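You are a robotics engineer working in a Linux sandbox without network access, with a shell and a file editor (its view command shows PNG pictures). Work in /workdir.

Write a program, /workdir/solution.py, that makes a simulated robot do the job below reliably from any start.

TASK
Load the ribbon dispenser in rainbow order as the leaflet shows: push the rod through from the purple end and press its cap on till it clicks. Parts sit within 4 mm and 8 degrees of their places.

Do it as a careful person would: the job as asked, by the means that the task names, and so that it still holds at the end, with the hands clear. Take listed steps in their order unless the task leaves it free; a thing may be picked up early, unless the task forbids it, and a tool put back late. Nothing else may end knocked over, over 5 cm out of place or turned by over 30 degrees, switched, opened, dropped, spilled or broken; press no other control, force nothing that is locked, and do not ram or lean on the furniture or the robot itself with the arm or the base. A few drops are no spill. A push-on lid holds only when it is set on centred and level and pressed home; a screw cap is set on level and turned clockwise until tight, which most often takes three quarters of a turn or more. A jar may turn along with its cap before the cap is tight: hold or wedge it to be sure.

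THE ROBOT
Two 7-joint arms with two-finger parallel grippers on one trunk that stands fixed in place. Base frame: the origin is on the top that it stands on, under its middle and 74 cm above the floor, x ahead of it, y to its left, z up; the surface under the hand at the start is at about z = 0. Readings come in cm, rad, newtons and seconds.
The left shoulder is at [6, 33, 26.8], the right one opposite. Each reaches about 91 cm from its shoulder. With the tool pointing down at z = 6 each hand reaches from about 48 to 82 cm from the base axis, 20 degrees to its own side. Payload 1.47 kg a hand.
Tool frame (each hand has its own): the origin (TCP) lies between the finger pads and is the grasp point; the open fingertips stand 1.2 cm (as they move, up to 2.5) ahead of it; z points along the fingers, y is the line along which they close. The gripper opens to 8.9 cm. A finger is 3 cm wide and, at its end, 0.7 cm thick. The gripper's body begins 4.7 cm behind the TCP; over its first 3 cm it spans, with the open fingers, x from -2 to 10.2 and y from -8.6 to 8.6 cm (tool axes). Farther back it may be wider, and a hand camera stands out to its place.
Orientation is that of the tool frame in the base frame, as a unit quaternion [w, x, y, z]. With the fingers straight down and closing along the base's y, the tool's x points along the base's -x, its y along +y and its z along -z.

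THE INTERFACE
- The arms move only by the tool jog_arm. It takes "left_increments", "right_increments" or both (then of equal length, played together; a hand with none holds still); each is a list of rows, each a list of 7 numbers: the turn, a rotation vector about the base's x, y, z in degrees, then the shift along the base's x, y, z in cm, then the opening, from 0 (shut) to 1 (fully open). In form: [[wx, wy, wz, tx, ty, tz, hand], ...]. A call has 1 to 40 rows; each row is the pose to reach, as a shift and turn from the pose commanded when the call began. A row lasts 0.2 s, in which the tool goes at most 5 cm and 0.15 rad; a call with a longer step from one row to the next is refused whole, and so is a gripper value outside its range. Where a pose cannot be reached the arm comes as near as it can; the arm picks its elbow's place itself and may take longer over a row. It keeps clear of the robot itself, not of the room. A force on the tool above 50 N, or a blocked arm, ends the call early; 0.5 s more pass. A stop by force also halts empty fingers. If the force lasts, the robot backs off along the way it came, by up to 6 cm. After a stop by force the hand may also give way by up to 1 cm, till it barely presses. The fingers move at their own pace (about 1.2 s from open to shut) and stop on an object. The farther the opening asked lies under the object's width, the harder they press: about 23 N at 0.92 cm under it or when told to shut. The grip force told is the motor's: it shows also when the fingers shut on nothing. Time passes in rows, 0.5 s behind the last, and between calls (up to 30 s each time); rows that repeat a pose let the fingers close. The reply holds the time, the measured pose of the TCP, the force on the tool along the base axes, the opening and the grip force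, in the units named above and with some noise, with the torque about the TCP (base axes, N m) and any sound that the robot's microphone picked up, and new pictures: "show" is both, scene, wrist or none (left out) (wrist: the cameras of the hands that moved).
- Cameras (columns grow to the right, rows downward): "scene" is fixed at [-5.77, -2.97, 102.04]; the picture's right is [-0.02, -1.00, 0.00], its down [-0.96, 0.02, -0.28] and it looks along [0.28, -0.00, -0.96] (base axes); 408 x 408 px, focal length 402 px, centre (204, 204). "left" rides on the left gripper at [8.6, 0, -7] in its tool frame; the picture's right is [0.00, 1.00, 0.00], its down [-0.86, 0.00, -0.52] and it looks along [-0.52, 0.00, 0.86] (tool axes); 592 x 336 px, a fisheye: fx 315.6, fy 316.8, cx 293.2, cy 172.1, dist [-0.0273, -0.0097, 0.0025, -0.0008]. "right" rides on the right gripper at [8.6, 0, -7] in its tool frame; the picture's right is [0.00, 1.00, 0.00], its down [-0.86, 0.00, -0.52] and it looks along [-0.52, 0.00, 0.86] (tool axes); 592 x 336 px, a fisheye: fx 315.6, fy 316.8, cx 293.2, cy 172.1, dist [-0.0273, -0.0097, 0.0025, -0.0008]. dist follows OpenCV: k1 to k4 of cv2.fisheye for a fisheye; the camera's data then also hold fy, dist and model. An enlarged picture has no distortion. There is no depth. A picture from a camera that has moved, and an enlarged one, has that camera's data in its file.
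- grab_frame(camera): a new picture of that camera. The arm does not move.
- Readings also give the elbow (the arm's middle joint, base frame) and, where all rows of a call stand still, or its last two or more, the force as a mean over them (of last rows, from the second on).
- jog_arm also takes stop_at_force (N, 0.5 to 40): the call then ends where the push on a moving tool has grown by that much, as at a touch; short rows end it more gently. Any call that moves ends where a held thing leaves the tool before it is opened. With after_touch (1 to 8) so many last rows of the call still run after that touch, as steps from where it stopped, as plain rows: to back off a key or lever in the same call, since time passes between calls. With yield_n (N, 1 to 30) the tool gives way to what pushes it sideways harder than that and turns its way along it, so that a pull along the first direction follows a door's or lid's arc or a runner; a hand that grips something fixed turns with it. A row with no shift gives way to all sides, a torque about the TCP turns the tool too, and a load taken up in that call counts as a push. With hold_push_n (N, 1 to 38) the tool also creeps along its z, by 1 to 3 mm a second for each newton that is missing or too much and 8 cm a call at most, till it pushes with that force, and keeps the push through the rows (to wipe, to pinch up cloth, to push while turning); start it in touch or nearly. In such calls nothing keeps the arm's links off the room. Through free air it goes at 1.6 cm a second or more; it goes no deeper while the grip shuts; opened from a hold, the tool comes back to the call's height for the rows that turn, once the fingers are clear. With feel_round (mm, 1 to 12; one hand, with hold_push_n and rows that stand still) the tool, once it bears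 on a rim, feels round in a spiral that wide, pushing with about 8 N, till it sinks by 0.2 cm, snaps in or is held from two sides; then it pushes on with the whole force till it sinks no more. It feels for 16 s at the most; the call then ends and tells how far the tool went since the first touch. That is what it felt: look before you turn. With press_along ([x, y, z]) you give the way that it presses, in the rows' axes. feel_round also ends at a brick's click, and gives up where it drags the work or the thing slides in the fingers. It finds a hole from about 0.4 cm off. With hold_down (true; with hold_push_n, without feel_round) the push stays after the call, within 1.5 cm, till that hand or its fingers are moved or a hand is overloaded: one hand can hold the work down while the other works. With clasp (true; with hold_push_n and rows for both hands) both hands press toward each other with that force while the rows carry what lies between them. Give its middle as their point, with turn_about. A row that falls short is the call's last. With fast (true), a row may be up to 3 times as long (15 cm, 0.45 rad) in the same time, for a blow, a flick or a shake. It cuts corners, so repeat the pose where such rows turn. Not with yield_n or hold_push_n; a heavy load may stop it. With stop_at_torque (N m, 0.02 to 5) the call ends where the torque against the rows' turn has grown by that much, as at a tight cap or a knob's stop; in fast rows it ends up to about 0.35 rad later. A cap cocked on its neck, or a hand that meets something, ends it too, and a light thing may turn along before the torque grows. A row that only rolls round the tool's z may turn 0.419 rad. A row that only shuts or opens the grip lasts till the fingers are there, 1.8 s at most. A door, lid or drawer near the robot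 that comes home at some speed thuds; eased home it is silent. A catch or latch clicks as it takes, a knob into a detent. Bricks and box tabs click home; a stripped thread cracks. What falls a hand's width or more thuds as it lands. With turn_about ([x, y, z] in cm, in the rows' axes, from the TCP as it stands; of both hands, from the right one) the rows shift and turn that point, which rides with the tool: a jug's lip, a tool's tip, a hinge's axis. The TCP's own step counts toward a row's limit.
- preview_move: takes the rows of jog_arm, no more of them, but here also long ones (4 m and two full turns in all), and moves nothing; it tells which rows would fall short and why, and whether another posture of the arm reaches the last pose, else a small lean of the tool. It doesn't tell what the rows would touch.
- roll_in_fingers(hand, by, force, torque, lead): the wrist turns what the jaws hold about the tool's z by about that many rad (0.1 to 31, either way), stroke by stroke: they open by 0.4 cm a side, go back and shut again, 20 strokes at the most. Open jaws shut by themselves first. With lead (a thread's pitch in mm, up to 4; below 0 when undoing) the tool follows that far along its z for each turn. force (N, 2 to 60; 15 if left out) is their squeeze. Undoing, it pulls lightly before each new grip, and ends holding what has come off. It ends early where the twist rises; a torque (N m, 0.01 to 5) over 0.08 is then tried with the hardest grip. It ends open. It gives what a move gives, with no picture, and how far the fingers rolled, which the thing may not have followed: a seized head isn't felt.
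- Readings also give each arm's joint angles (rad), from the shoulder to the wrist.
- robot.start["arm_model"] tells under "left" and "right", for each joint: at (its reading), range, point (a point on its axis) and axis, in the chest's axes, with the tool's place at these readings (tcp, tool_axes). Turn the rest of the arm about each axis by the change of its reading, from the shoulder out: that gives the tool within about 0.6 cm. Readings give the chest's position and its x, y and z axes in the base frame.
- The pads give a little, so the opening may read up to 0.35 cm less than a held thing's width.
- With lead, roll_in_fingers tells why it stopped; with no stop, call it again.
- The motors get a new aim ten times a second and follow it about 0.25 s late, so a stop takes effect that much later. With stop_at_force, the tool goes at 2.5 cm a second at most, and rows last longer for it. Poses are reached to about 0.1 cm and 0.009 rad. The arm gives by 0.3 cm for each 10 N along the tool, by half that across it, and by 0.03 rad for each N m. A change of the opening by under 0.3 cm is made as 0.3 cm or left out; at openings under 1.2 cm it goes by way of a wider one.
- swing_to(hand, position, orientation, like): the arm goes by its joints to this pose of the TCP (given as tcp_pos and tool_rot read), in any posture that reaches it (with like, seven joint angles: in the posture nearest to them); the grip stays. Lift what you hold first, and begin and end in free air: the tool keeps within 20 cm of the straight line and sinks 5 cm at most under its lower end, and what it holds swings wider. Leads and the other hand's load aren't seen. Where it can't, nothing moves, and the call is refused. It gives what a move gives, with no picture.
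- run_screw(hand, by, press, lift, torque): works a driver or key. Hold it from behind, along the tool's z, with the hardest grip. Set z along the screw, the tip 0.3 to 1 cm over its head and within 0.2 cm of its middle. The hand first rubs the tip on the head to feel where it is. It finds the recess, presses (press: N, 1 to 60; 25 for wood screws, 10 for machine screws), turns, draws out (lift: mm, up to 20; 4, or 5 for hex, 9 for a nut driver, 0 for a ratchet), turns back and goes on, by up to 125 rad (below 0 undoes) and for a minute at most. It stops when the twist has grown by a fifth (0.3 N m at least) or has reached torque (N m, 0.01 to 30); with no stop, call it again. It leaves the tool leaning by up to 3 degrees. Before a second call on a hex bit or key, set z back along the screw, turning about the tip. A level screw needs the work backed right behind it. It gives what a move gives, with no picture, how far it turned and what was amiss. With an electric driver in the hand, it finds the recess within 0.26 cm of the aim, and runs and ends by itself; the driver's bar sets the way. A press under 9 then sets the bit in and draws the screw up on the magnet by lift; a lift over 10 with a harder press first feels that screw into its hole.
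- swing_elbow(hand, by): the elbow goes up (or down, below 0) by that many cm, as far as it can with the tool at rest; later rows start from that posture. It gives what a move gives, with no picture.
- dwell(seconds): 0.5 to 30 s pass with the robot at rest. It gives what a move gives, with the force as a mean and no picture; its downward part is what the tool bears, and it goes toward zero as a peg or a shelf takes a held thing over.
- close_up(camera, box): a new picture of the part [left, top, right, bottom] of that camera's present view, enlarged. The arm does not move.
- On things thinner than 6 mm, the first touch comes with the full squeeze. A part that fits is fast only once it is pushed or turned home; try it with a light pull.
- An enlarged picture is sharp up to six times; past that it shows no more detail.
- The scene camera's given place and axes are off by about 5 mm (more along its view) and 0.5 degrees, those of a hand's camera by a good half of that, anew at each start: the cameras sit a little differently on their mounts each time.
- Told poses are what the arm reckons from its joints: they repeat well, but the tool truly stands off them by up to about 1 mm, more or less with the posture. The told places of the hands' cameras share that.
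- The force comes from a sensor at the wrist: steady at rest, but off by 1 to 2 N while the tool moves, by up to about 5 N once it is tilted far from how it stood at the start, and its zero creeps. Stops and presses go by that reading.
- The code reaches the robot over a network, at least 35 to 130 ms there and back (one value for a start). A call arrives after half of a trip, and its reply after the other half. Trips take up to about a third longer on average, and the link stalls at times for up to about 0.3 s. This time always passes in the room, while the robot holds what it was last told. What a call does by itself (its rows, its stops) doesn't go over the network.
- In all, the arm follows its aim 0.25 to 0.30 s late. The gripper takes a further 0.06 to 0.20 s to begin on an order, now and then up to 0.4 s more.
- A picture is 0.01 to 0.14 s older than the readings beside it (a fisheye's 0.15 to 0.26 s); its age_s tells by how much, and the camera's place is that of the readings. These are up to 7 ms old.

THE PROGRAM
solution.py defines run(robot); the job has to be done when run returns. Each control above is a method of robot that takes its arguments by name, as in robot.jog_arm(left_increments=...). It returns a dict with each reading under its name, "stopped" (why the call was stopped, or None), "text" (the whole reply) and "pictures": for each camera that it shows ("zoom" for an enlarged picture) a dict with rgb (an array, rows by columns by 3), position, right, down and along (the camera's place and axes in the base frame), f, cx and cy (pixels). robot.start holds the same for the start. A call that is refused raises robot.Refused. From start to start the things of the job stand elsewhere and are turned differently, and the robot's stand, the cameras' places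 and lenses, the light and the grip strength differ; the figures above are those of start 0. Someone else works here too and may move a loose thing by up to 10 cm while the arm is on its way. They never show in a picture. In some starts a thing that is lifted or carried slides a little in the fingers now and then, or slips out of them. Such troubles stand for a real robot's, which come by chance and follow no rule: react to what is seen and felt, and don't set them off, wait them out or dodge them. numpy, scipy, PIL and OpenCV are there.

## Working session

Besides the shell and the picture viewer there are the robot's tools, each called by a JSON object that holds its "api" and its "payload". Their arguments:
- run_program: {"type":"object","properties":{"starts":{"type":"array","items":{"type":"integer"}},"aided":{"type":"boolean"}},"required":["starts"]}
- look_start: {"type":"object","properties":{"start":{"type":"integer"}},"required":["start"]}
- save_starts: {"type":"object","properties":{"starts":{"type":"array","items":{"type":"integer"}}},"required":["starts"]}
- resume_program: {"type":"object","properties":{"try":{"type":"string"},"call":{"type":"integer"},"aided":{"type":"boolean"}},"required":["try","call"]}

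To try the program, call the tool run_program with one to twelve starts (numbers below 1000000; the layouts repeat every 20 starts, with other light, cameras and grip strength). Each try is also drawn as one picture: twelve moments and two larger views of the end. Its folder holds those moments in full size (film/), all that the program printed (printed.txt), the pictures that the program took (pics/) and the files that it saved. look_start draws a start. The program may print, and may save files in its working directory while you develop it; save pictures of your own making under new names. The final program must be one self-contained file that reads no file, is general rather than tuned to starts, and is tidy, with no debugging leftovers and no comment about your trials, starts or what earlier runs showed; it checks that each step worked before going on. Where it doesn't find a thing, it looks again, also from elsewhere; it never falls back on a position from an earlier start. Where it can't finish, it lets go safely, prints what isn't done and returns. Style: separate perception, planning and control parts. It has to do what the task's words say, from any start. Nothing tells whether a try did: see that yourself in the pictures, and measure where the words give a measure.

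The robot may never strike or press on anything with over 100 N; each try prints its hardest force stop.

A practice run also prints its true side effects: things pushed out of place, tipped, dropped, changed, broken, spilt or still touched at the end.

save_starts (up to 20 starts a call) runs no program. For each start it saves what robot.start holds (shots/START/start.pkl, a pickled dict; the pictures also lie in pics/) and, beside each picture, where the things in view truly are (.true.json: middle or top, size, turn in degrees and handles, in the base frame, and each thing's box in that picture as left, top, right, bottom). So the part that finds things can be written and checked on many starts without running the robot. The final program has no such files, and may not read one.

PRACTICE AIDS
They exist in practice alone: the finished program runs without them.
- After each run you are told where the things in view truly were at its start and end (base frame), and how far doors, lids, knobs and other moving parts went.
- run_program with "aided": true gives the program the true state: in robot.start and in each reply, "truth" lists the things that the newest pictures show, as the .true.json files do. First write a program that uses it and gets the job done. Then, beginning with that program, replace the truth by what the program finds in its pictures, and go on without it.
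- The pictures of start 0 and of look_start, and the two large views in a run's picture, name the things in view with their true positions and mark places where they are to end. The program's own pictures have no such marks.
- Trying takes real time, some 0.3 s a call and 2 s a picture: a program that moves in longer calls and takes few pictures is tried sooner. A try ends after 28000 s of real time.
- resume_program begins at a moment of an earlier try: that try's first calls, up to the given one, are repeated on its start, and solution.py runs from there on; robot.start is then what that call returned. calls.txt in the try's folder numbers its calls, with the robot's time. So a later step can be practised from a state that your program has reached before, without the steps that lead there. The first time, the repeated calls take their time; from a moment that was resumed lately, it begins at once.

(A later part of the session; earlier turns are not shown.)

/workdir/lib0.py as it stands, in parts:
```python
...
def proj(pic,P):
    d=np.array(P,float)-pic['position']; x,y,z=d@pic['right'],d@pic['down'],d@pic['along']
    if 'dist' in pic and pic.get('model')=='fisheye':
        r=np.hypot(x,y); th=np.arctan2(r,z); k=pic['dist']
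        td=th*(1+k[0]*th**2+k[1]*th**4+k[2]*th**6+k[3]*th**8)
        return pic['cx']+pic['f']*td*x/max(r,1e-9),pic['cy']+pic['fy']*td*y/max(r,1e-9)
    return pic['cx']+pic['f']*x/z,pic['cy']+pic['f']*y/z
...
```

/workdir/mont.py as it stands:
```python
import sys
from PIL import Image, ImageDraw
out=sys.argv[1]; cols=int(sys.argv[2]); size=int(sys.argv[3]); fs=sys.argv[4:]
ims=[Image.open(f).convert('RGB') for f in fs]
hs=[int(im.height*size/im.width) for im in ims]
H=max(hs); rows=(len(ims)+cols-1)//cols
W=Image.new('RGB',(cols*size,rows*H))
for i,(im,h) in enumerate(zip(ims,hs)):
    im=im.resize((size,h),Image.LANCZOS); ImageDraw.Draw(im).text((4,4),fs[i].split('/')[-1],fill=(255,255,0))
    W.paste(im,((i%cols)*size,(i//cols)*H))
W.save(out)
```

{"api": "run_program", "payload": {"starts": [8]}}

```text
start 8: the program ran to its end; ended at 55 s after 60 calls; force stops 0; side effects: none; picture: runs/003_start8/film.png
truly, at the start (base frame, cm): dispenser cradle middle [33.3, 7.2, 2.9], turned -90.0 degrees; red ribbon spool middle [45.0, -5.9, 4.2], turned 2.0 degrees; orange ribbon spool middle [44.4, 9.7, 4.2], turned 2.0 degrees; yellow ribbon spool middle [45.2, -11.1, 4.2], turned 2.0 degrees; green ribbon spool middle [44.6, 4.5, 4.2], turned 2.0 degrees; blue ribbon spool middle [44.8, -0.7, 4.2], turned 2.0 degrees; wooden rod middle [32.6, -13.2, 2.0], turned 86.0 degrees; purple end cap middle [30.2, 24.2, 1.2], turned 101.0 degrees; rod rest middle [32.5, -13.6, 1.1], turned -94.0 degrees; spool rest middle [44.8, -0.7, 1.8], turned -88.0 degrees; leaflet middle [60.8, 3.4, 13.3], turned -89.0 degrees; letter a block middle [43.5, -38.8, 1.4], turned -87.0 degrees; thumb nut middle [29.0, -38.5, 0.6], turned 0.0 degrees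; letter o block middle [43.9, -44.0, 1.4], turned -94.0 degrees
truly, at the end (base frame, cm): dispenser cradle middle [33.3, 7.2, 2.9], turned -90.0 degrees; red ribbon spool middle [45.0, -5.9, 4.2], turned 2.0 degrees; orange ribbon spool middle [44.4, 9.7, 4.2], turned 2.0 degrees; yellow ribbon spool middle [45.2, -11.1, 4.2], turned 2.0 degrees; green ribbon spool middle [44.6, 4.5, 4.2], turned 2.0 degrees; blue ribbon spool middle [44.8, -0.7, 4.2], turned 2.0 degrees; wooden rod middle [32.6, -13.2, 2.0], turned 86.0 degrees; purple end cap middle [30.2, 24.2, 1.2], turned 101.0 degrees; letter a block middle [43.5, -38.8, 1.4], turned -87.0 degrees; thumb nut middle [29.0, -38.5, 0.6], turned 0.0 degrees; letter o block middle [43.9, -44.0, 1.4], turned -94.0 degrees; rod rest middle [32.5, -13.6, 1.1], turned -94.0 degrees; letter k block middle [43.5, -49.2, 1.4], turned -90.0 degrees; spool rest middle [44.8, -0.7, 1.8], turned -88.0 degrees; stamp mount middle [33.5, -57.0, 2.0], turned -90.0 degrees; leaflet middle [60.8, 3.4, 13.3], turned -89.0 degrees
1  0.19  0.93 -0.98] nat [ 0.75 -0.29  0.    2.51  0.    0.93 -0.82] elbow [0.3, -31.91, 56.01] rot err [ 0.24 -0.24  0.16]
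right go [29.19 -9.79 17.27] err [ 0.01  0.02 -0.05] F [0.2, -0.1, 0.1] gap 8.89 stop None t 36.2
    q [ 0.43 -0.44  0.34  2.61  0.18  0.96 -1.72] nat [ 0.79 -0.42  0.    2.61  0.    0.95 -1.57] elbow [-1.99, -34.81, 55.39] rot err [ 0.19  0.17 -0.18]
right go [ 27.77 -13.2   17.27] err [-0.03  0.04  0.  ] F [-0.6, 0.3, 0.0] gap 8.89 stop None t 38.2
    q [ 0.59 -0.56  0.14  2.71  0.09  0.99 -2.48] nat [ 0.74 -0.56  0.    2.71 -0.    0.98 -2.4 ] elbow [-3.72, -38.59, 54.4] rot err [0.   0.   0.11]
right go [42.24 -5.9  16.04] err [ 0.03 -0.03 -0.02] F [0.2, -0.3, -0.3] gap 8.89 stop None t 40.0
    q [ 0.52  0.03  0.12  2.22 -0.    0.9  -2.5 ] nat [ 0.64  0.03  0.    2.22  0.    0.9  -2.5 ] elbow [10.91, -29.39, 55.89] rot err [0.   0.11 0.  ]
right go [43.05 -3.95 16.04] err [0.06 0.01 0.03] F [-0.2, -0.3, 0.4] gap 8.89 stop None t 42.0
    q [ 0.55  0.09  0.12  2.14 -0.01  0.91 -1.68] nat [ 0.67  0.08  0.    2.15  0.    0.91 -1.69] elbow [12.21, -28.49, 55.62] rot err [-0.04 -0.11 -0.18]
right go [45.   -3.14 16.04] err [ 0.05 -0.03  0.02] F [-0.4, -0.1, 0.2] gap 8.89 stop None t 44.0
    q [ 0.58  0.15  0.08  2.06 -0.01  0.93 -0.9 ] nat [ 0.65  0.14  0.    2.07  0.    0.93 -0.92] elbow [13.8, -27.5, 55.0] rot err [-0.08  0.24 -0.16]
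right go [ 38. -30.  22.] err [-0.03  0.    0.01] F [0.2, 0.2, 0.1] gap 8.89 stop None t 46.4
left swing [40 20 18] err [-0.05 -0.02 -0.01] t 49.3 None | chest axes: [[1.0, 0.0, 0.0], [0.0, 1.0, 0.0], [0.0, 0.0, 1.0]]
    q [ 0.35 -0.3   0.02  2.49  0.01  0.95  0.36] nat [ 0.37 -0.3   0.    2.49  0.    0.95  0.37] elbow [2.72, 34.1, 56.4] rot err [0.   0.23 0.23]
left go [31.93 24.2  11.33] err [ 0.02 -0.01 -0.01] F [-0.4, -0.4, 0.3] gap 8.89 stop None t 50.5
    q [ 0.33 -0.51  0.    2.87  0.    0.78  0.33] nat [ 0.33 -0.51  0.    2.88  0.    0.78  0.33] elbow [-3.19, 36.1, 54.9] rot err [-0.11  0.11  0.23]
left go [31.42 22.98 11.33] err [ 0.02 -0.02 -0.05] F [0.1, -0.3, -0.3] gap 8.89 stop None t 52.5
    q [ 0.49 -0.52 -0.12  2.87 -0.09  0.78 -0.35] nat [ 0.38 -0.52  0.    2.88  0.    0.78 -0.41] elbow [-2.42, 38.2, 54.9] rot err [ 0.15  0.06 -0.39]
left go [30.2  22.47 11.33] err [ 0.01  0.01 -0.01] F [0.1, -0.4, -0.2] gap 8.89 stop None t 54.6
    q [ 0.64 -0.58 -0.26  2.9  -0.2   0.81 -1.01] nat [ 0.41 -0.56  0.    2.91  0.    0.8  -1.16] elbow [-2.61, 41.02, 54.09] rot err [ 0.16 -0.16 -0.16]
```

```bash
cd /workdir; head -32 runs/003_start8/printed.txt | cut -c1-190; P=runs/003_start8/pics; ls $P/*zoom.png | tr '\n' ' '; python3 mont.py v/m.png 3 592 $(ls $P/*zoom.png | head -9)
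```

```text
left swing [44 30 28] err [0.03 0.03 0.01] t 1.9 None | chest axes: [[1.0, 0.0, 0.0], [0.0, 1.0, 0.0], [0.0, 0.0, 1.0]]
    q [ 0.09 -0.32 -0.01  2.22 -0.    1.25 -1.48] nat [ 0.08 -0.33  0.    2.22  0.    1.25 -1.49] elbow [1.79, 33.48, 56.29] rot err [0.08 0.24 0.16]
right swing [ 34 -10  22] err [ 0.01 -0.02 -0.06] t 3.6 None | chest axes: [[1.0, 0.0, 0.0], [0.0, 1.0, 0.0], [0.0, 0.0, 1.0]]
    q [ 0.68 -0.35  0.01  2.42  0.01  1.08 -1.67] nat [ 0.69 -0.35  0.    2.42  0.    1.08 -1.67] elbow [2.01, -36.2, 56.1] rot err [-0.02  0.26 -0.28]
right go [29.51  7.2  16.45] err [-0.03  0.02 -0.07] F [-0.1, -0.2, 0.0] gap 8.89 stop None t 5.4
    q [ 0.88  0.06  0.17  2.16 -0.02  0.92 -2.08] nat [ 1.04  0.06  0.    2.16  0.    0.92 -2.1 ] elbow [9.81, -27.0, 55.7] rot err [-0.23 -0.23  0.  ]
right go [30.62  9.88 16.45] err [-0.02  0.03  0.01] F [0.1, -0.8, 0.1] gap 8.89 stop None t 7.5
    q [ 0.91  0.15  0.15  2.05 -0.03  0.94 -1.28] nat [ 1.05  0.15  0.    2.05  0.    0.94 -1.31] elbow [11.31, -25.0, 55.01] rot err [ 0.11 -0.04 -0.03]
right go [33.3  10.99 16.45] err [ 0.02  0.02 -0.04] F [0.1, -0.2, 0.3] gap 8.89 stop None t 9.5
    q [ 0.94  0.23  0.08  1.95 -0.02  0.97 -0.54] nat [ 1.02  0.22  0.    1.95  0.    0.97 -0.56] elbow [12.59, -23.29, 54.21] rot err [-0.08  0.08 -0.08]
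right go [35.98  9.88 16.45] err [ 0.04 -0.   -0.03] F [-0.2, 0.2, -0.2] gap 8.89 stop None t 11.5
    q [0.96 0.24 0.   1.92 0.   0.98 0.17] nat [0.96 0.24 0.   1.93 0.   0.97 0.18] elbow [13.01, -23.0, 53.99] rot err [-0.09  0.21  0.03]
right go [37.09  7.2  16.45] err [0.04 0.04 0.03] F [0.2, 0.3, -0.2] gap 8.89 stop None t 13.6
    q [ 0.98  0.19 -0.08  1.99  0.02  0.96  0.89] nat [0.91 0.19 0.   1.99 0.   0.96 0.91] elbow [12.28, -24.2, 54.49] rot err [0.23 0.23 0.11]
right go [35.98  4.52 16.45] err [-0.06  0.01  0.01] F [0.1, 0.0, 0.1] gap 8.89 stop None t 15.6
    q [ 1.02  0.1  -0.12  2.11  0.02  0.93  1.67] nat [0.9  0.11 0.   2.11 0.   0.93 1.68] elbow [10.92, -26.3, 55.41] rot err [ 0.11 -0.04 -0.28]
right go [33.3   3.41 16.45] err [-0.01 -0.02 -0.01] F [-0.1, -0.4, 0.3] gap 8.89 stop None t 17.6
    q [ 1.04  0.02 -0.12  2.21  0.    0.91  2.5 ] nat [0.93 0.03 0.   2.2  0.   0.91 2.5 ] elbow [9.51, -28.2, 55.99] rot err [ 0.24 -0.08 -0.16]
right go [ 30. -15.  20.] err [-0.01  0.02 -0.03] F [0.1, -0.2, -0.1] gap 8.89 stop None t 20.2
right swing [ 30 -15  20] err [0.01 0.06 0.02] t 27.3 None | chest axes: [[1.0, 0.0, 0.0], [0.0, 1.0, 0.0], [0.0, 0.0, 1.0]]
    q [ 0.67 -0.57 -0.02  2.64 -0.01  1.07 -2.49] nat [ 0.64 -0.57  0.    2.64  0.    1.07 -2.5 ] elbow [-2.79, -40.09, 54.29] rot err [0.11 0.11 0.  ]
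right go [19.74  7.2  14.67] err [-0.08 -0.02  0.02] F [1.1, -1.3, -0.3] gap 8.89 stop None t 29.1
    q [ 0.57 -0.08  0.88  2.42 -0.64  0.82 -1.24] nat [ 1.46 -0.05  0.    2.41 -0.72  0.86 -1.19] elbow [4.61, -29.11, 56.29] rot err [-0.05  0.09 -0.25]
right go [33.3   6.13 16.93] err [0.02 0.01 0.06] F [-0.1, 0.0, -0.1] gap 8.89 stop None t 32.5
    q [ 0.39 -0.06  0.52  2.37  0.44  0.6  -1.  ] nat [ 0.9  -0.06  0.    2.38  0.4   0.58 -0.97] elbow [7.6, -29.61, 56.31] rot err [-0.3 -0.  -0. ]
right go [32.6  -8.37 17.27] err [-0.04 -0.03 -0.02] F [0.3, -0.5, -0.2] gap 8.89 stop None t 34.2
    q [ 0.24 -0.33  0.49  2.51  0.19  0.93 -0.98] nat [ 0.75 -0.29  0.    2.51  0.    0.93 -0.82] elbow [0.3, -31.91, 56.01] rot err [ 0.24 -0.24  0.16]
right go [29.19 -9.79 17.27] err [ 0.01  0.02 -0.05] F [0.2, -0.1, 0.1] gap 8.89 stop None t 36.2
    q [ 0.43 -0.44  0.34  2.61  0.18  0.96 -1.72] nat [ 0.79 -0.42  0.    2.61  0.    0.95 -1.57] elbow [-1.99, -34.81, 55.39] rot err [ 0.19  0.17 -0.18]
right go [ 27.77 -13.2   17.27] err [-0.03  0.04  0.  ] F [-0.6, 0.3, 0.0] gap 8.89 stop None t 38.2
    q [ 0.59 -0.56  0.14  2.71  0.09  0.99 -2.48] nat [ 0.74 -0.56  0.    2.71 -0.    0.98 -2.4 ] elbow [-3.72, -38.59, 54.4] rot err [0.   0.   0.11]
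right go [42.24 -5.9  16.04] err [ 0.03 -0.03 -0.02] F [0.2, -0.3, -0.3] gap 8.89 stop None t 40.0
runs/003_start8/pics/006_zoom.png runs/003_start8/pics/009_zoom.png runs/003_start8/pics/012_zoom.png runs/003_start8/pics/016_zoom.png runs/003_start8/pics/019_zoom.png runs/003_start8/pics/022_zoom.png runs/003_start8/pics/026_zoom.png runs/003_start8/pics/032_zoom.png runs/003_start8/pics/036_zoom.png runs/003_start8/pics/039_zoom.png runs/003_start8/pics/042_zoom.png runs/003_start8/pics/046_zoom.png runs/003_start8/pics/049_zoom.png runs/003_start8/pics/052_zoom.png runs/003_start8/pics/056_zoom.png runs/003_start8/pics/062_zoom.png runs/003_start8/pics/065_zoom.png runs/003_start8/pics/069_zoom.png 
```

View /workdir/v/m.png

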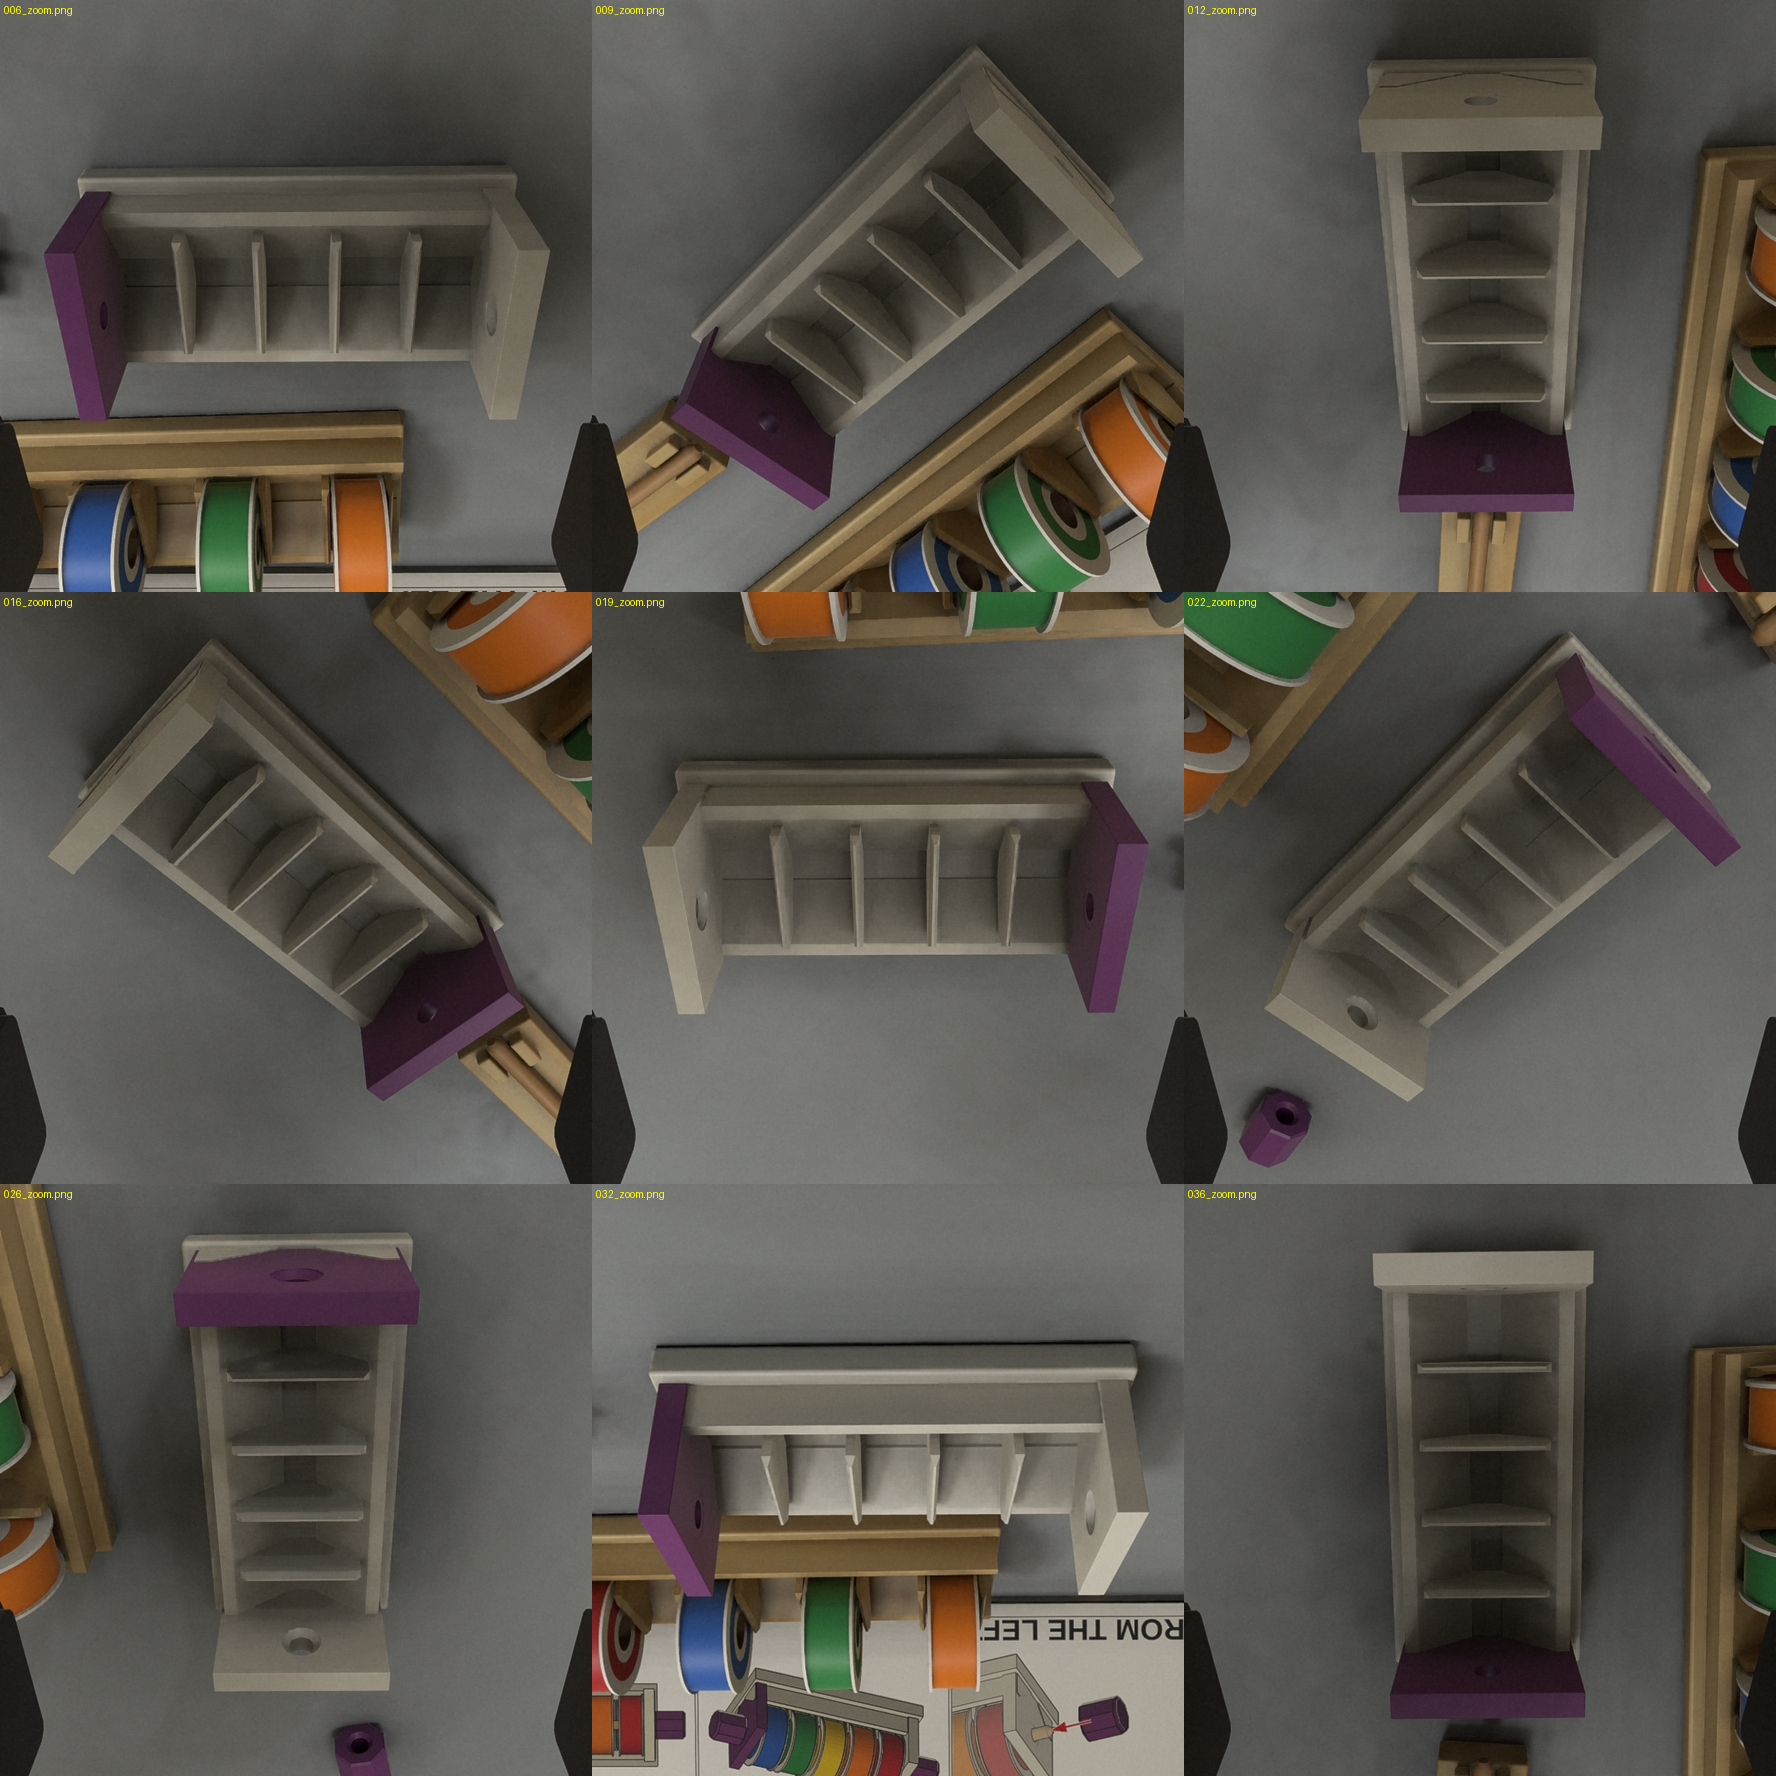

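```bash
cd /workdir; P=runs/003_start8/pics; python3 mont.py v/m.png 3 592 $(ls $P/*zoom.png | tail -9); cat > off.py <<'EOF'
import json,glob,numpy as np,cv2
from PIL import Image
np.set_printoptions(precision=3,suppress=True,linewidth=200)
def load(f):
    f=f.replace('.png','').replace('.json','')
    p=json.load(open(f+'.json'))
    for k in ('position','right','down','along','dist'):
        if k in p: p[k]=np.array(p[k],float)
    p['rgb']=np.array(Image.open(f+'.png').convert('RGB')); return p
def ray(p,u,v):
    d=p['along']+p['right']*(u-p['cx'])/p['f']+p['down']*(v-p['cy'])/p['f']; return d/np.linalg.norm(d)
def bp(p,u,v,z):
    d=ray(p,u,v); return p['position']+d*(z-p['position'][2])/d[2]
def tri(*obs):
    A=np.zeros((3,3));b=np.zeros(3)
    for p,u,v in obs:
        d=ray(p,u,v);M=np.eye(3)-np.outer(d,d);A+=M;b+=M@p['position']
    return np.linalg.solve(A,b)
EOF
python3 -c "
from off import *
P='runs/003_start8/pics/'
a=load(P+'006_zoom');b=load(P+'019_zoom');c=load(P+'032_zoom');d=load(P+'012_zoom');e=load(P+'026_zoom')
for uv in [(45,253),(76,253),(80,420),(106,420),(520,250),(549,250),(490,418),(517,418)]: print(bp(a,*uv,5.8))
print()
for uv in [(51,254),(82,254),(86,421),(112,421),(525,251),(556,251),(497,420),(523,420)]: print(bp(b,*uv,5.8))
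print('tri')
print(tri((a,45,253),(c,47,328)),tri((a,259,240),(c,259,272)),tri((a,261,353),(c,259,339)),tri((a,104,316),(c,105,330)),tri((a,300,211),(c,300,240)),tri((a,300,226),(c,300,249)),tri((a,86,192),(c,67,199)))
"
```

```text
[30.097  0.117  5.8  ]
[30.096  0.991  5.8  ]
[36.256  0.123  5.8  ]
[36.255  0.974  5.8  ]
[29.992 13.469  5.8  ]
[29.991 14.282  5.8  ]
[36.148 13.51   5.8  ]
[36.147 14.388  5.8  ]

[36.491 14.104  5.8  ]
[36.495 13.232  5.8  ]
[30.351 14.046  5.8  ]
[30.357 13.197  5.8  ]
[36.656  0.814  5.8  ]
[36.66  -0.052  5.8  ]
[30.478  0.665  5.8  ]
[30.484 -0.179  5.8  ]
tri
[30.2    0.1    5.604] [30.918  6.031  3.345] [35.23   5.927  3.478] [33.301  0.975  4.104] [30.233  7.3    2.641] [30.775  7.302  2.618] [30.206  0.109  1.164]
```

View /workdir/v/m.png

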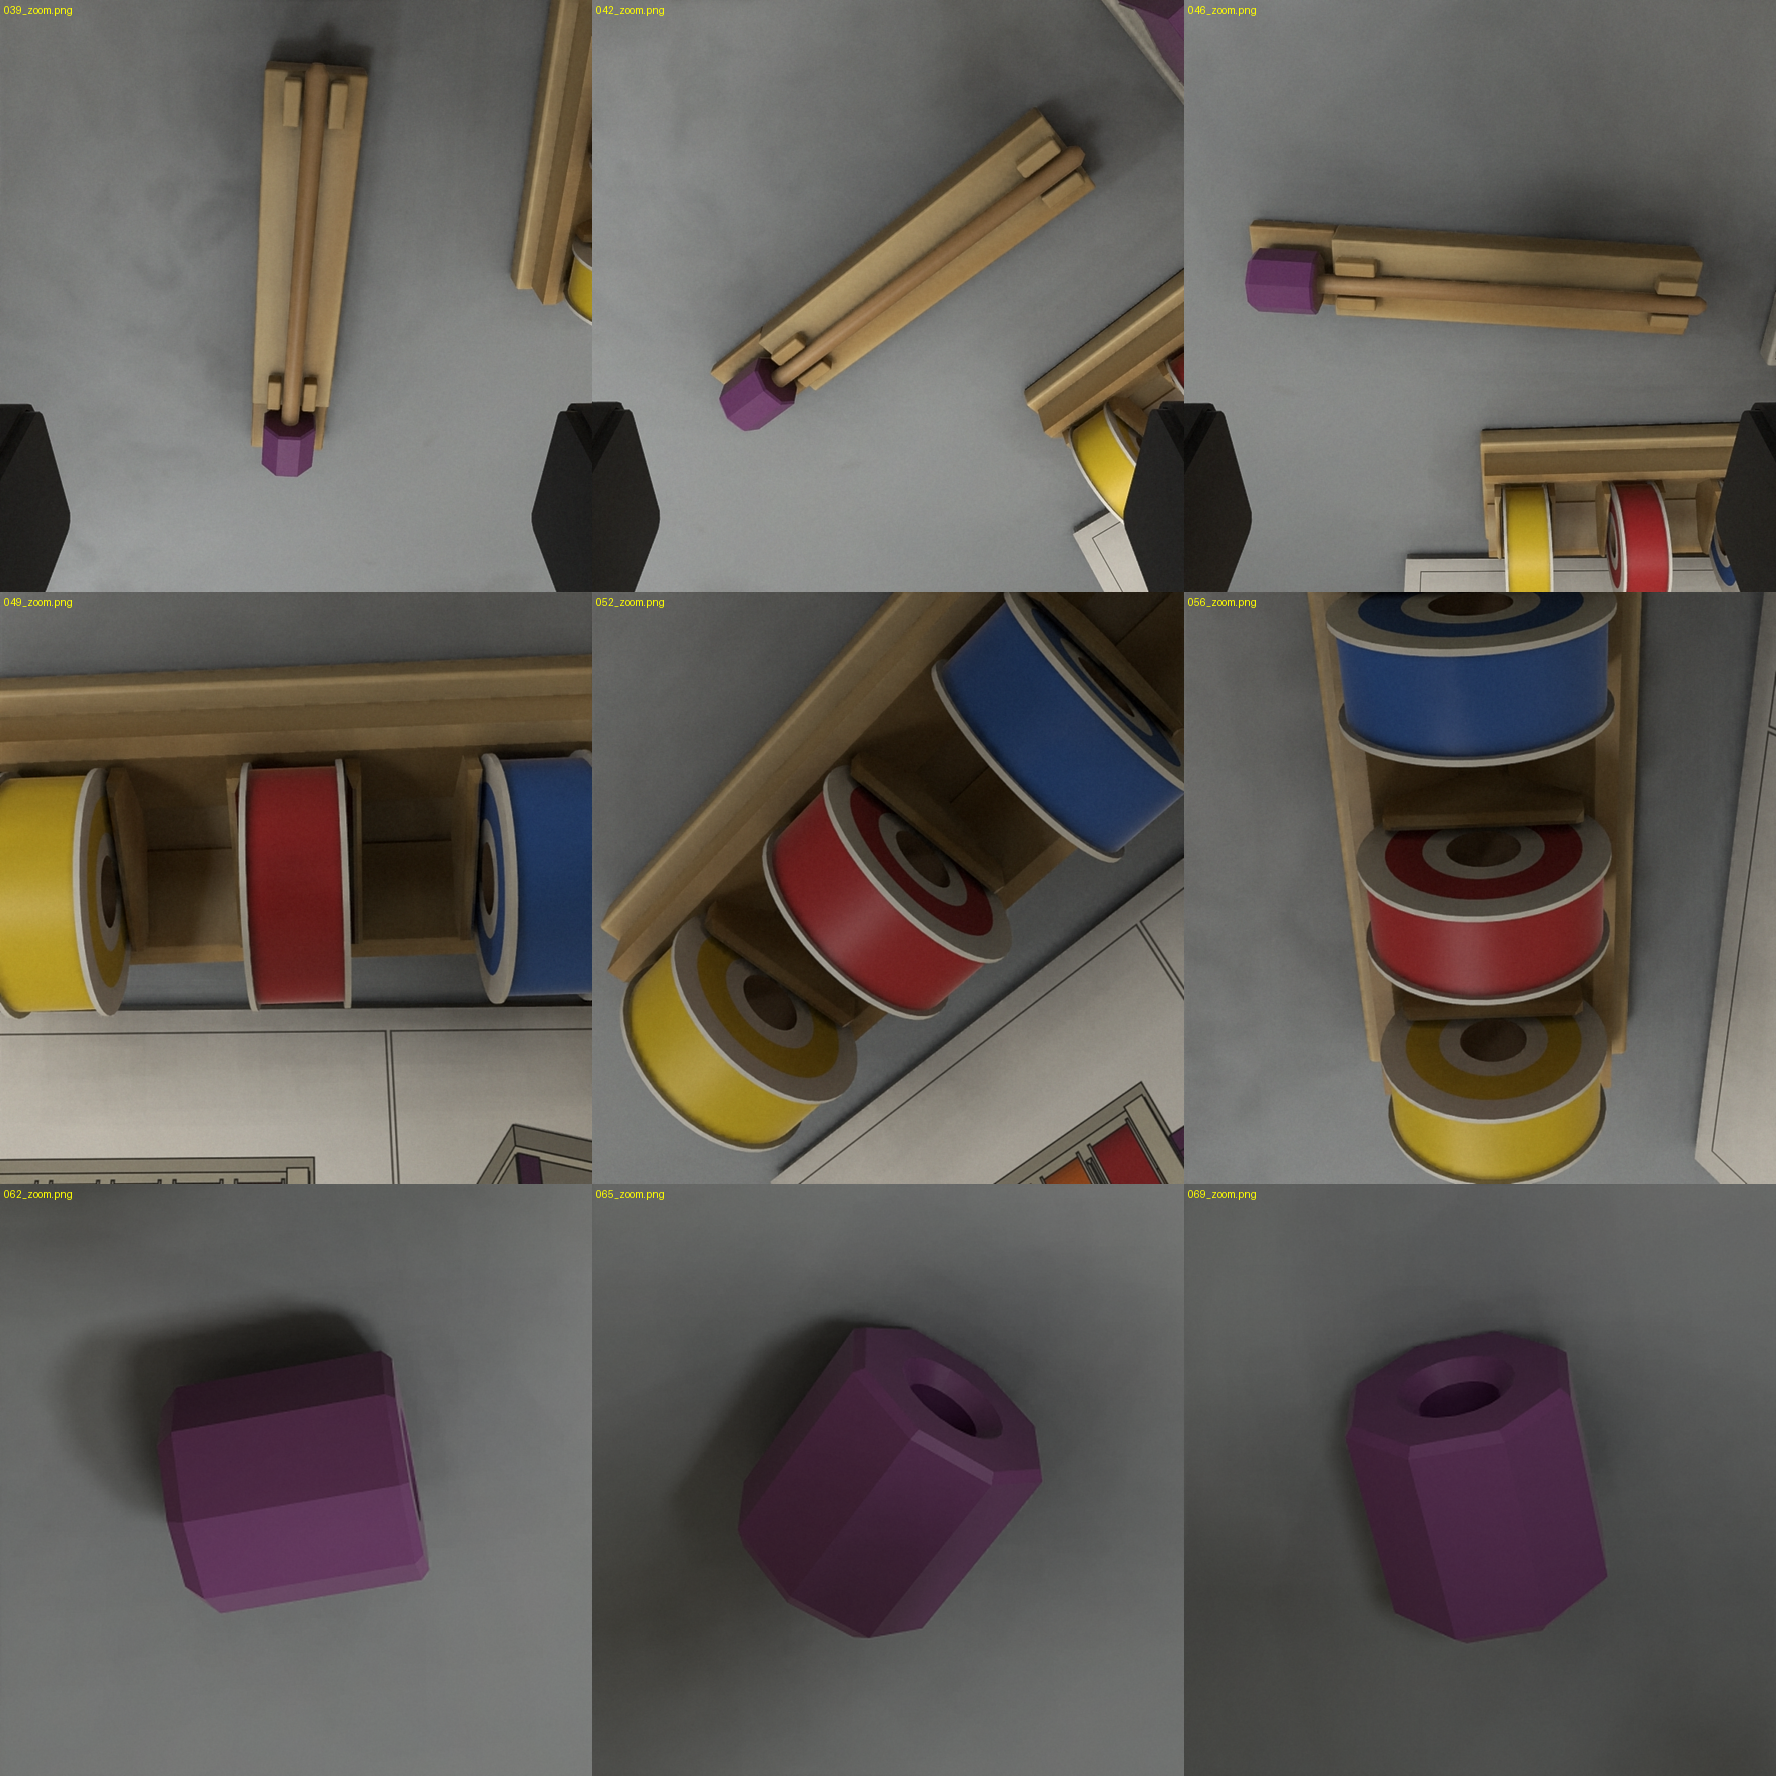

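```bash
cd /workdir; mkdir -p src; cat > src/a_geom.py <<'EOF'
# ---------------------------------------------------------------- geometry

X, Y, Z = np.eye(3)


def unit(v):
    return v / np.linalg.norm(v, axis=-1, keepdims=True)


def turn(vector):
    """The rotation matrix of a rotation vector in rad."""
    return cv2.Rodrigues(np.array(vector, float))[0]


def turn_vector(rotation):
    return Rotation.from_matrix(rotation).as_rotvec()


def wrap(angle):
    return (angle + np.pi) % (2 * np.pi) - np.pi


class Pose:
    """A place p (cm) and a rotation R, whose columns are the axes."""

    def __init__(self, p=(0, 0, 0), R=np.eye(3)):
        self.p, self.R = np.array(p, float), np.array(R, float)

    @staticmethod
    def level(p, yaw):
        return Pose(p, turn(Z * yaw))

    def __mul__(self, other):
        return Pose(self(other.p), self.R @ other.R)

    def __call__(self, points):
        return np.asarray(points, float) @ self.R.T + self.p

    def __repr__(self):
        return "[%.2f %.2f %.2f] heading %.1f slope %.1f" % (
            *self.p, np.degrees(self.yaw), np.degrees(np.arcsin(np.clip(self.axis[2], -1, 1))))

    @property
    def inverse(self):
        return Pose(-self.R.T @ self.p, self.R.T)

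    @property
    def axis(self):
        return self.R[:, 0]

    @property
    def yaw(self):
        return np.arctan2(self.R[1, 0], self.R[0, 0])

    def shifted(self, by):
        return Pose(self.p + by, self.R)

    def nudged(self, change):
        """Shifted by change[:3] and turned by change[3:], both in its own axes."""
        return self * Pose(change[:3], turn(change[3:]))

    def apart(self, other):
        """The distance (cm) and the angle (rad) to another pose."""
        return np.linalg.norm(self.p - other.p), np.linalg.norm(turn_vector(self.R.T @ other.R))


class Solid:
    """A convex body of one colour, with the edges that a picture can show."""

    def __init__(self, corners, colour=None, traced=True):
        self.corners, self.colour, self.traced = np.array(corners, float), colour, traced
        hull = ConvexHull(self.corners)
        self.planes, face = np.unique(hull.equations.round(5) + 0.0, axis=0, return_inverse=True)
        face = face.ravel()
        edges = [(*np.delete(triangle, k), face[i], face[j])
                 for i, triangle in enumerate(hull.simplices) for k, j in enumerate(hull.neighbors[i])
                 if i < j and hull.equations[i, :3] @ hull.equations[j, :3] < 0.9999]
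        self.edges = np.array(edges)


def box(x, y, z, colour=None, traced=True):
    return Solid([(a, b, c) for a in x for b in y for c in z], colour, traced)


def lathe(profile, sides, colour=None, traced=True):
    """A prism about the x axis, flat on top; the profile lists (x, distance of the flats)."""
    angles = (np.arange(sides) + 0.5) * 2 * np.pi / sides
    corner = 1 / np.cos(np.pi / sides) if sides < 12 else 1
    return Solid([(x, r * corner * np.sin(a), r * corner * np.cos(a)) for x, r in profile for a in angles],
                 colour, traced)


class Shape:
    """A rigid group of solids, with sample points along their edges."""

    def __init__(self, solids, spacing=0.3):
        self.solids = solids
        self.corners = np.concatenate([s.corners for s in solids])
        samples = []
        for solid in (s for s in solids if s.traced):
            for a, b, one, other in solid.edges:
                start, line = solid.corners[a], solid.corners[b] - solid.corners[a]
                count = max(1, round(np.linalg.norm(line) / spacing))
                samples += [(start + line * (k + 0.5) / count, unit(line),
                             solid.planes[one, :3], solid.planes[other, :3]) for k in range(count)]
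        self.points, self.tangents, self.normal_a, self.normal_b = np.reshape(samples, (-1, 4, 3)).swapaxes(0, 1)
        self.sharp = np.sum(self.normal_a * self.normal_b, axis=1) < 0.85


def cast(bodies, origin, rays):
    """Distance and colour of what each unit ray meets first among bodies, a list of (shape, pose)."""
    depth, colour = np.full(len(rays), np.inf), np.full(len(rays), "", object)
    for shape, pose in bodies:
        start, local = pose.inverse(origin), rays @ pose.R
        for solid in shape.solids:
            slope = local @ solid.planes[:, :3].T
            slope[slope == 0] = 1e-12
            reach = -(solid.planes[:, :3] @ start + solid.planes[:, 3]) / slope
            enter = np.where(slope < 0, reach, -np.inf).max(axis=1)
            leave = np.where(slope > 0, reach, np.inf).min(axis=1)
            hit = (enter > 0) & (enter < leave) & (enter < depth)
            depth[hit], colour[hit] = enter[hit], solid.colour or "plain"
    return depth, colour
EOF
cat > src/head.py <<'EOF'
import itertools

import cv2
import numpy as np
from scipy import ndimage
from scipy.optimize import least_squares
from scipy.spatial import ConvexHull
from scipy.spatial.transform import Rotation
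EOF
cat > colstat.py <<'EOF'
# colour statistics of the parts from the saved starts
import pickle,json,numpy as np,cv2
from lib0 import proj
np.set_printoptions(precision=2,suppress=True,linewidth=220)
S={}
for i in range(20):
    s=pickle.load(open(f'shots/{i}/start.pkl','rb'))
    for c in ('scene','left','right'):
        p=s['pictures'][c]; T=json.load(open(f'shots/{i}/pics/000_{c}.true.json'))['things']
        rgb=p['rgb'].astype(float); hsv=cv2.cvtColor(p['rgb'].astype(np.float32)/255,cv2.COLOR_RGB2HSV)
        for t in T:
            n=t['name']
            if 'ribbon' in n or 'cap' in n or 'rod rest' in n:
                P=np.array(t['centre'])+[0,0,2.4 if 'ribbon' in n else 0.7]
                u,v=proj(p,P); H,W=rgb.shape[:2]
                if 4<u<W-4 and 4<v<H-4:
                    w=hsv[int(v)-3:int(v)+4,int(u)-3:int(u)+4].reshape(-1,3); w=w[np.argsort(-w[:,1])[:16]]
                    w[:,0]=(w[:,0]+90)%360-90
                    m=np.median(w,0)
                    if m[1]>0.3 and m[2]>0.12: S.setdefault((n,c=='scene'),[]).append(m)
for k in sorted(S):
    a=np.array(S[k]); print(k,len(a),'H',np.percentile(a[:,0],[0,10,50,90,100]),'S',np.percentile(a[:,1],[0,10,50,90,100]),'V',np.percentile(a[:,2],[0,50,100]))
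EOF
python3 colstat.py
```

```text
('blue ribbon spool', False) 39 H [216.43 216.76 218.1  219.38 220.62] S [0.46 0.53 0.62 0.68 0.7 ] V [0.3  0.46 0.69]
('blue ribbon spool', True) 20 H [215.83 216.94 218.3  219.63 220.34] S [0.43 0.52 0.62 0.68 0.68] V [0.3  0.44 0.61]
('green ribbon spool', False) 39 H [115.1  117.37 123.75 128.97 135.29] S [0.4  0.44 0.52 0.54 0.58] V [0.28 0.36 0.53]
('green ribbon spool', True) 19 H [ 38.57  86.49 122.65 128.37 131.17] S [0.39 0.47 0.51 0.55 0.65] V [0.15 0.34 0.5 ]
('orange ribbon spool', False) 39 H [22.99 24.16 25.6  26.75 28.24] S [0.7  0.76 0.83 0.87 0.88] V [0.32 0.62 0.8 ]
('orange ribbon spool', True) 20 H [23.54 24.18 25.52 26.99 28.04] S [0.33 0.72 0.82 0.86 0.86] V [0.47 0.6  0.79]
('purple end cap', False) 11 H [-66.52 -54.07 -47.1  -40.74 -37.4 ] S [0.39 0.4  0.47 0.48 0.49] V [0.27 0.34 0.45]
('purple end cap', True) 20 H [-64.62 -56.87 -46.23 -36.96 -24.83] S [0.33 0.39 0.47 0.49 0.53] V [0.2  0.31 0.42]
('red ribbon spool', False) 37 H [-1.69 -0.22  1.49  2.83  4.48] S [0.57 0.63 0.73 0.75 0.78] V [0.35 0.53 0.74]
('red ribbon spool', True) 20 H [0.   0.53 1.56 3.28 7.43] S [0.62 0.65 0.73 0.75 0.76] V [0.34 0.5  0.64]
('rod rest', False) 3 H [32.31 32.39 32.72 33.03 33.1 ] S [0.52 0.52 0.52 0.53 0.53] V [0.37 0.44 0.46]
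('rod rest', True) 20 H [29.81 32.22 34.27 36.21 38.19] S [0.41 0.45 0.54 0.58 0.6 ] V [0.3  0.47 0.69]
('yellow ribbon spool', False) 35 H [43.69 45.61 47.69 49.57 53.7 ] S [0.65 0.69 0.78 0.83 0.86] V [0.52 0.67 0.93]
('yellow ribbon spool', True) 20 H [43.49 44.51 47.78 49.42 50.96] S [0.62 0.72 0.8  0.82 0.83] V [0.26 0.65 0.87]
```

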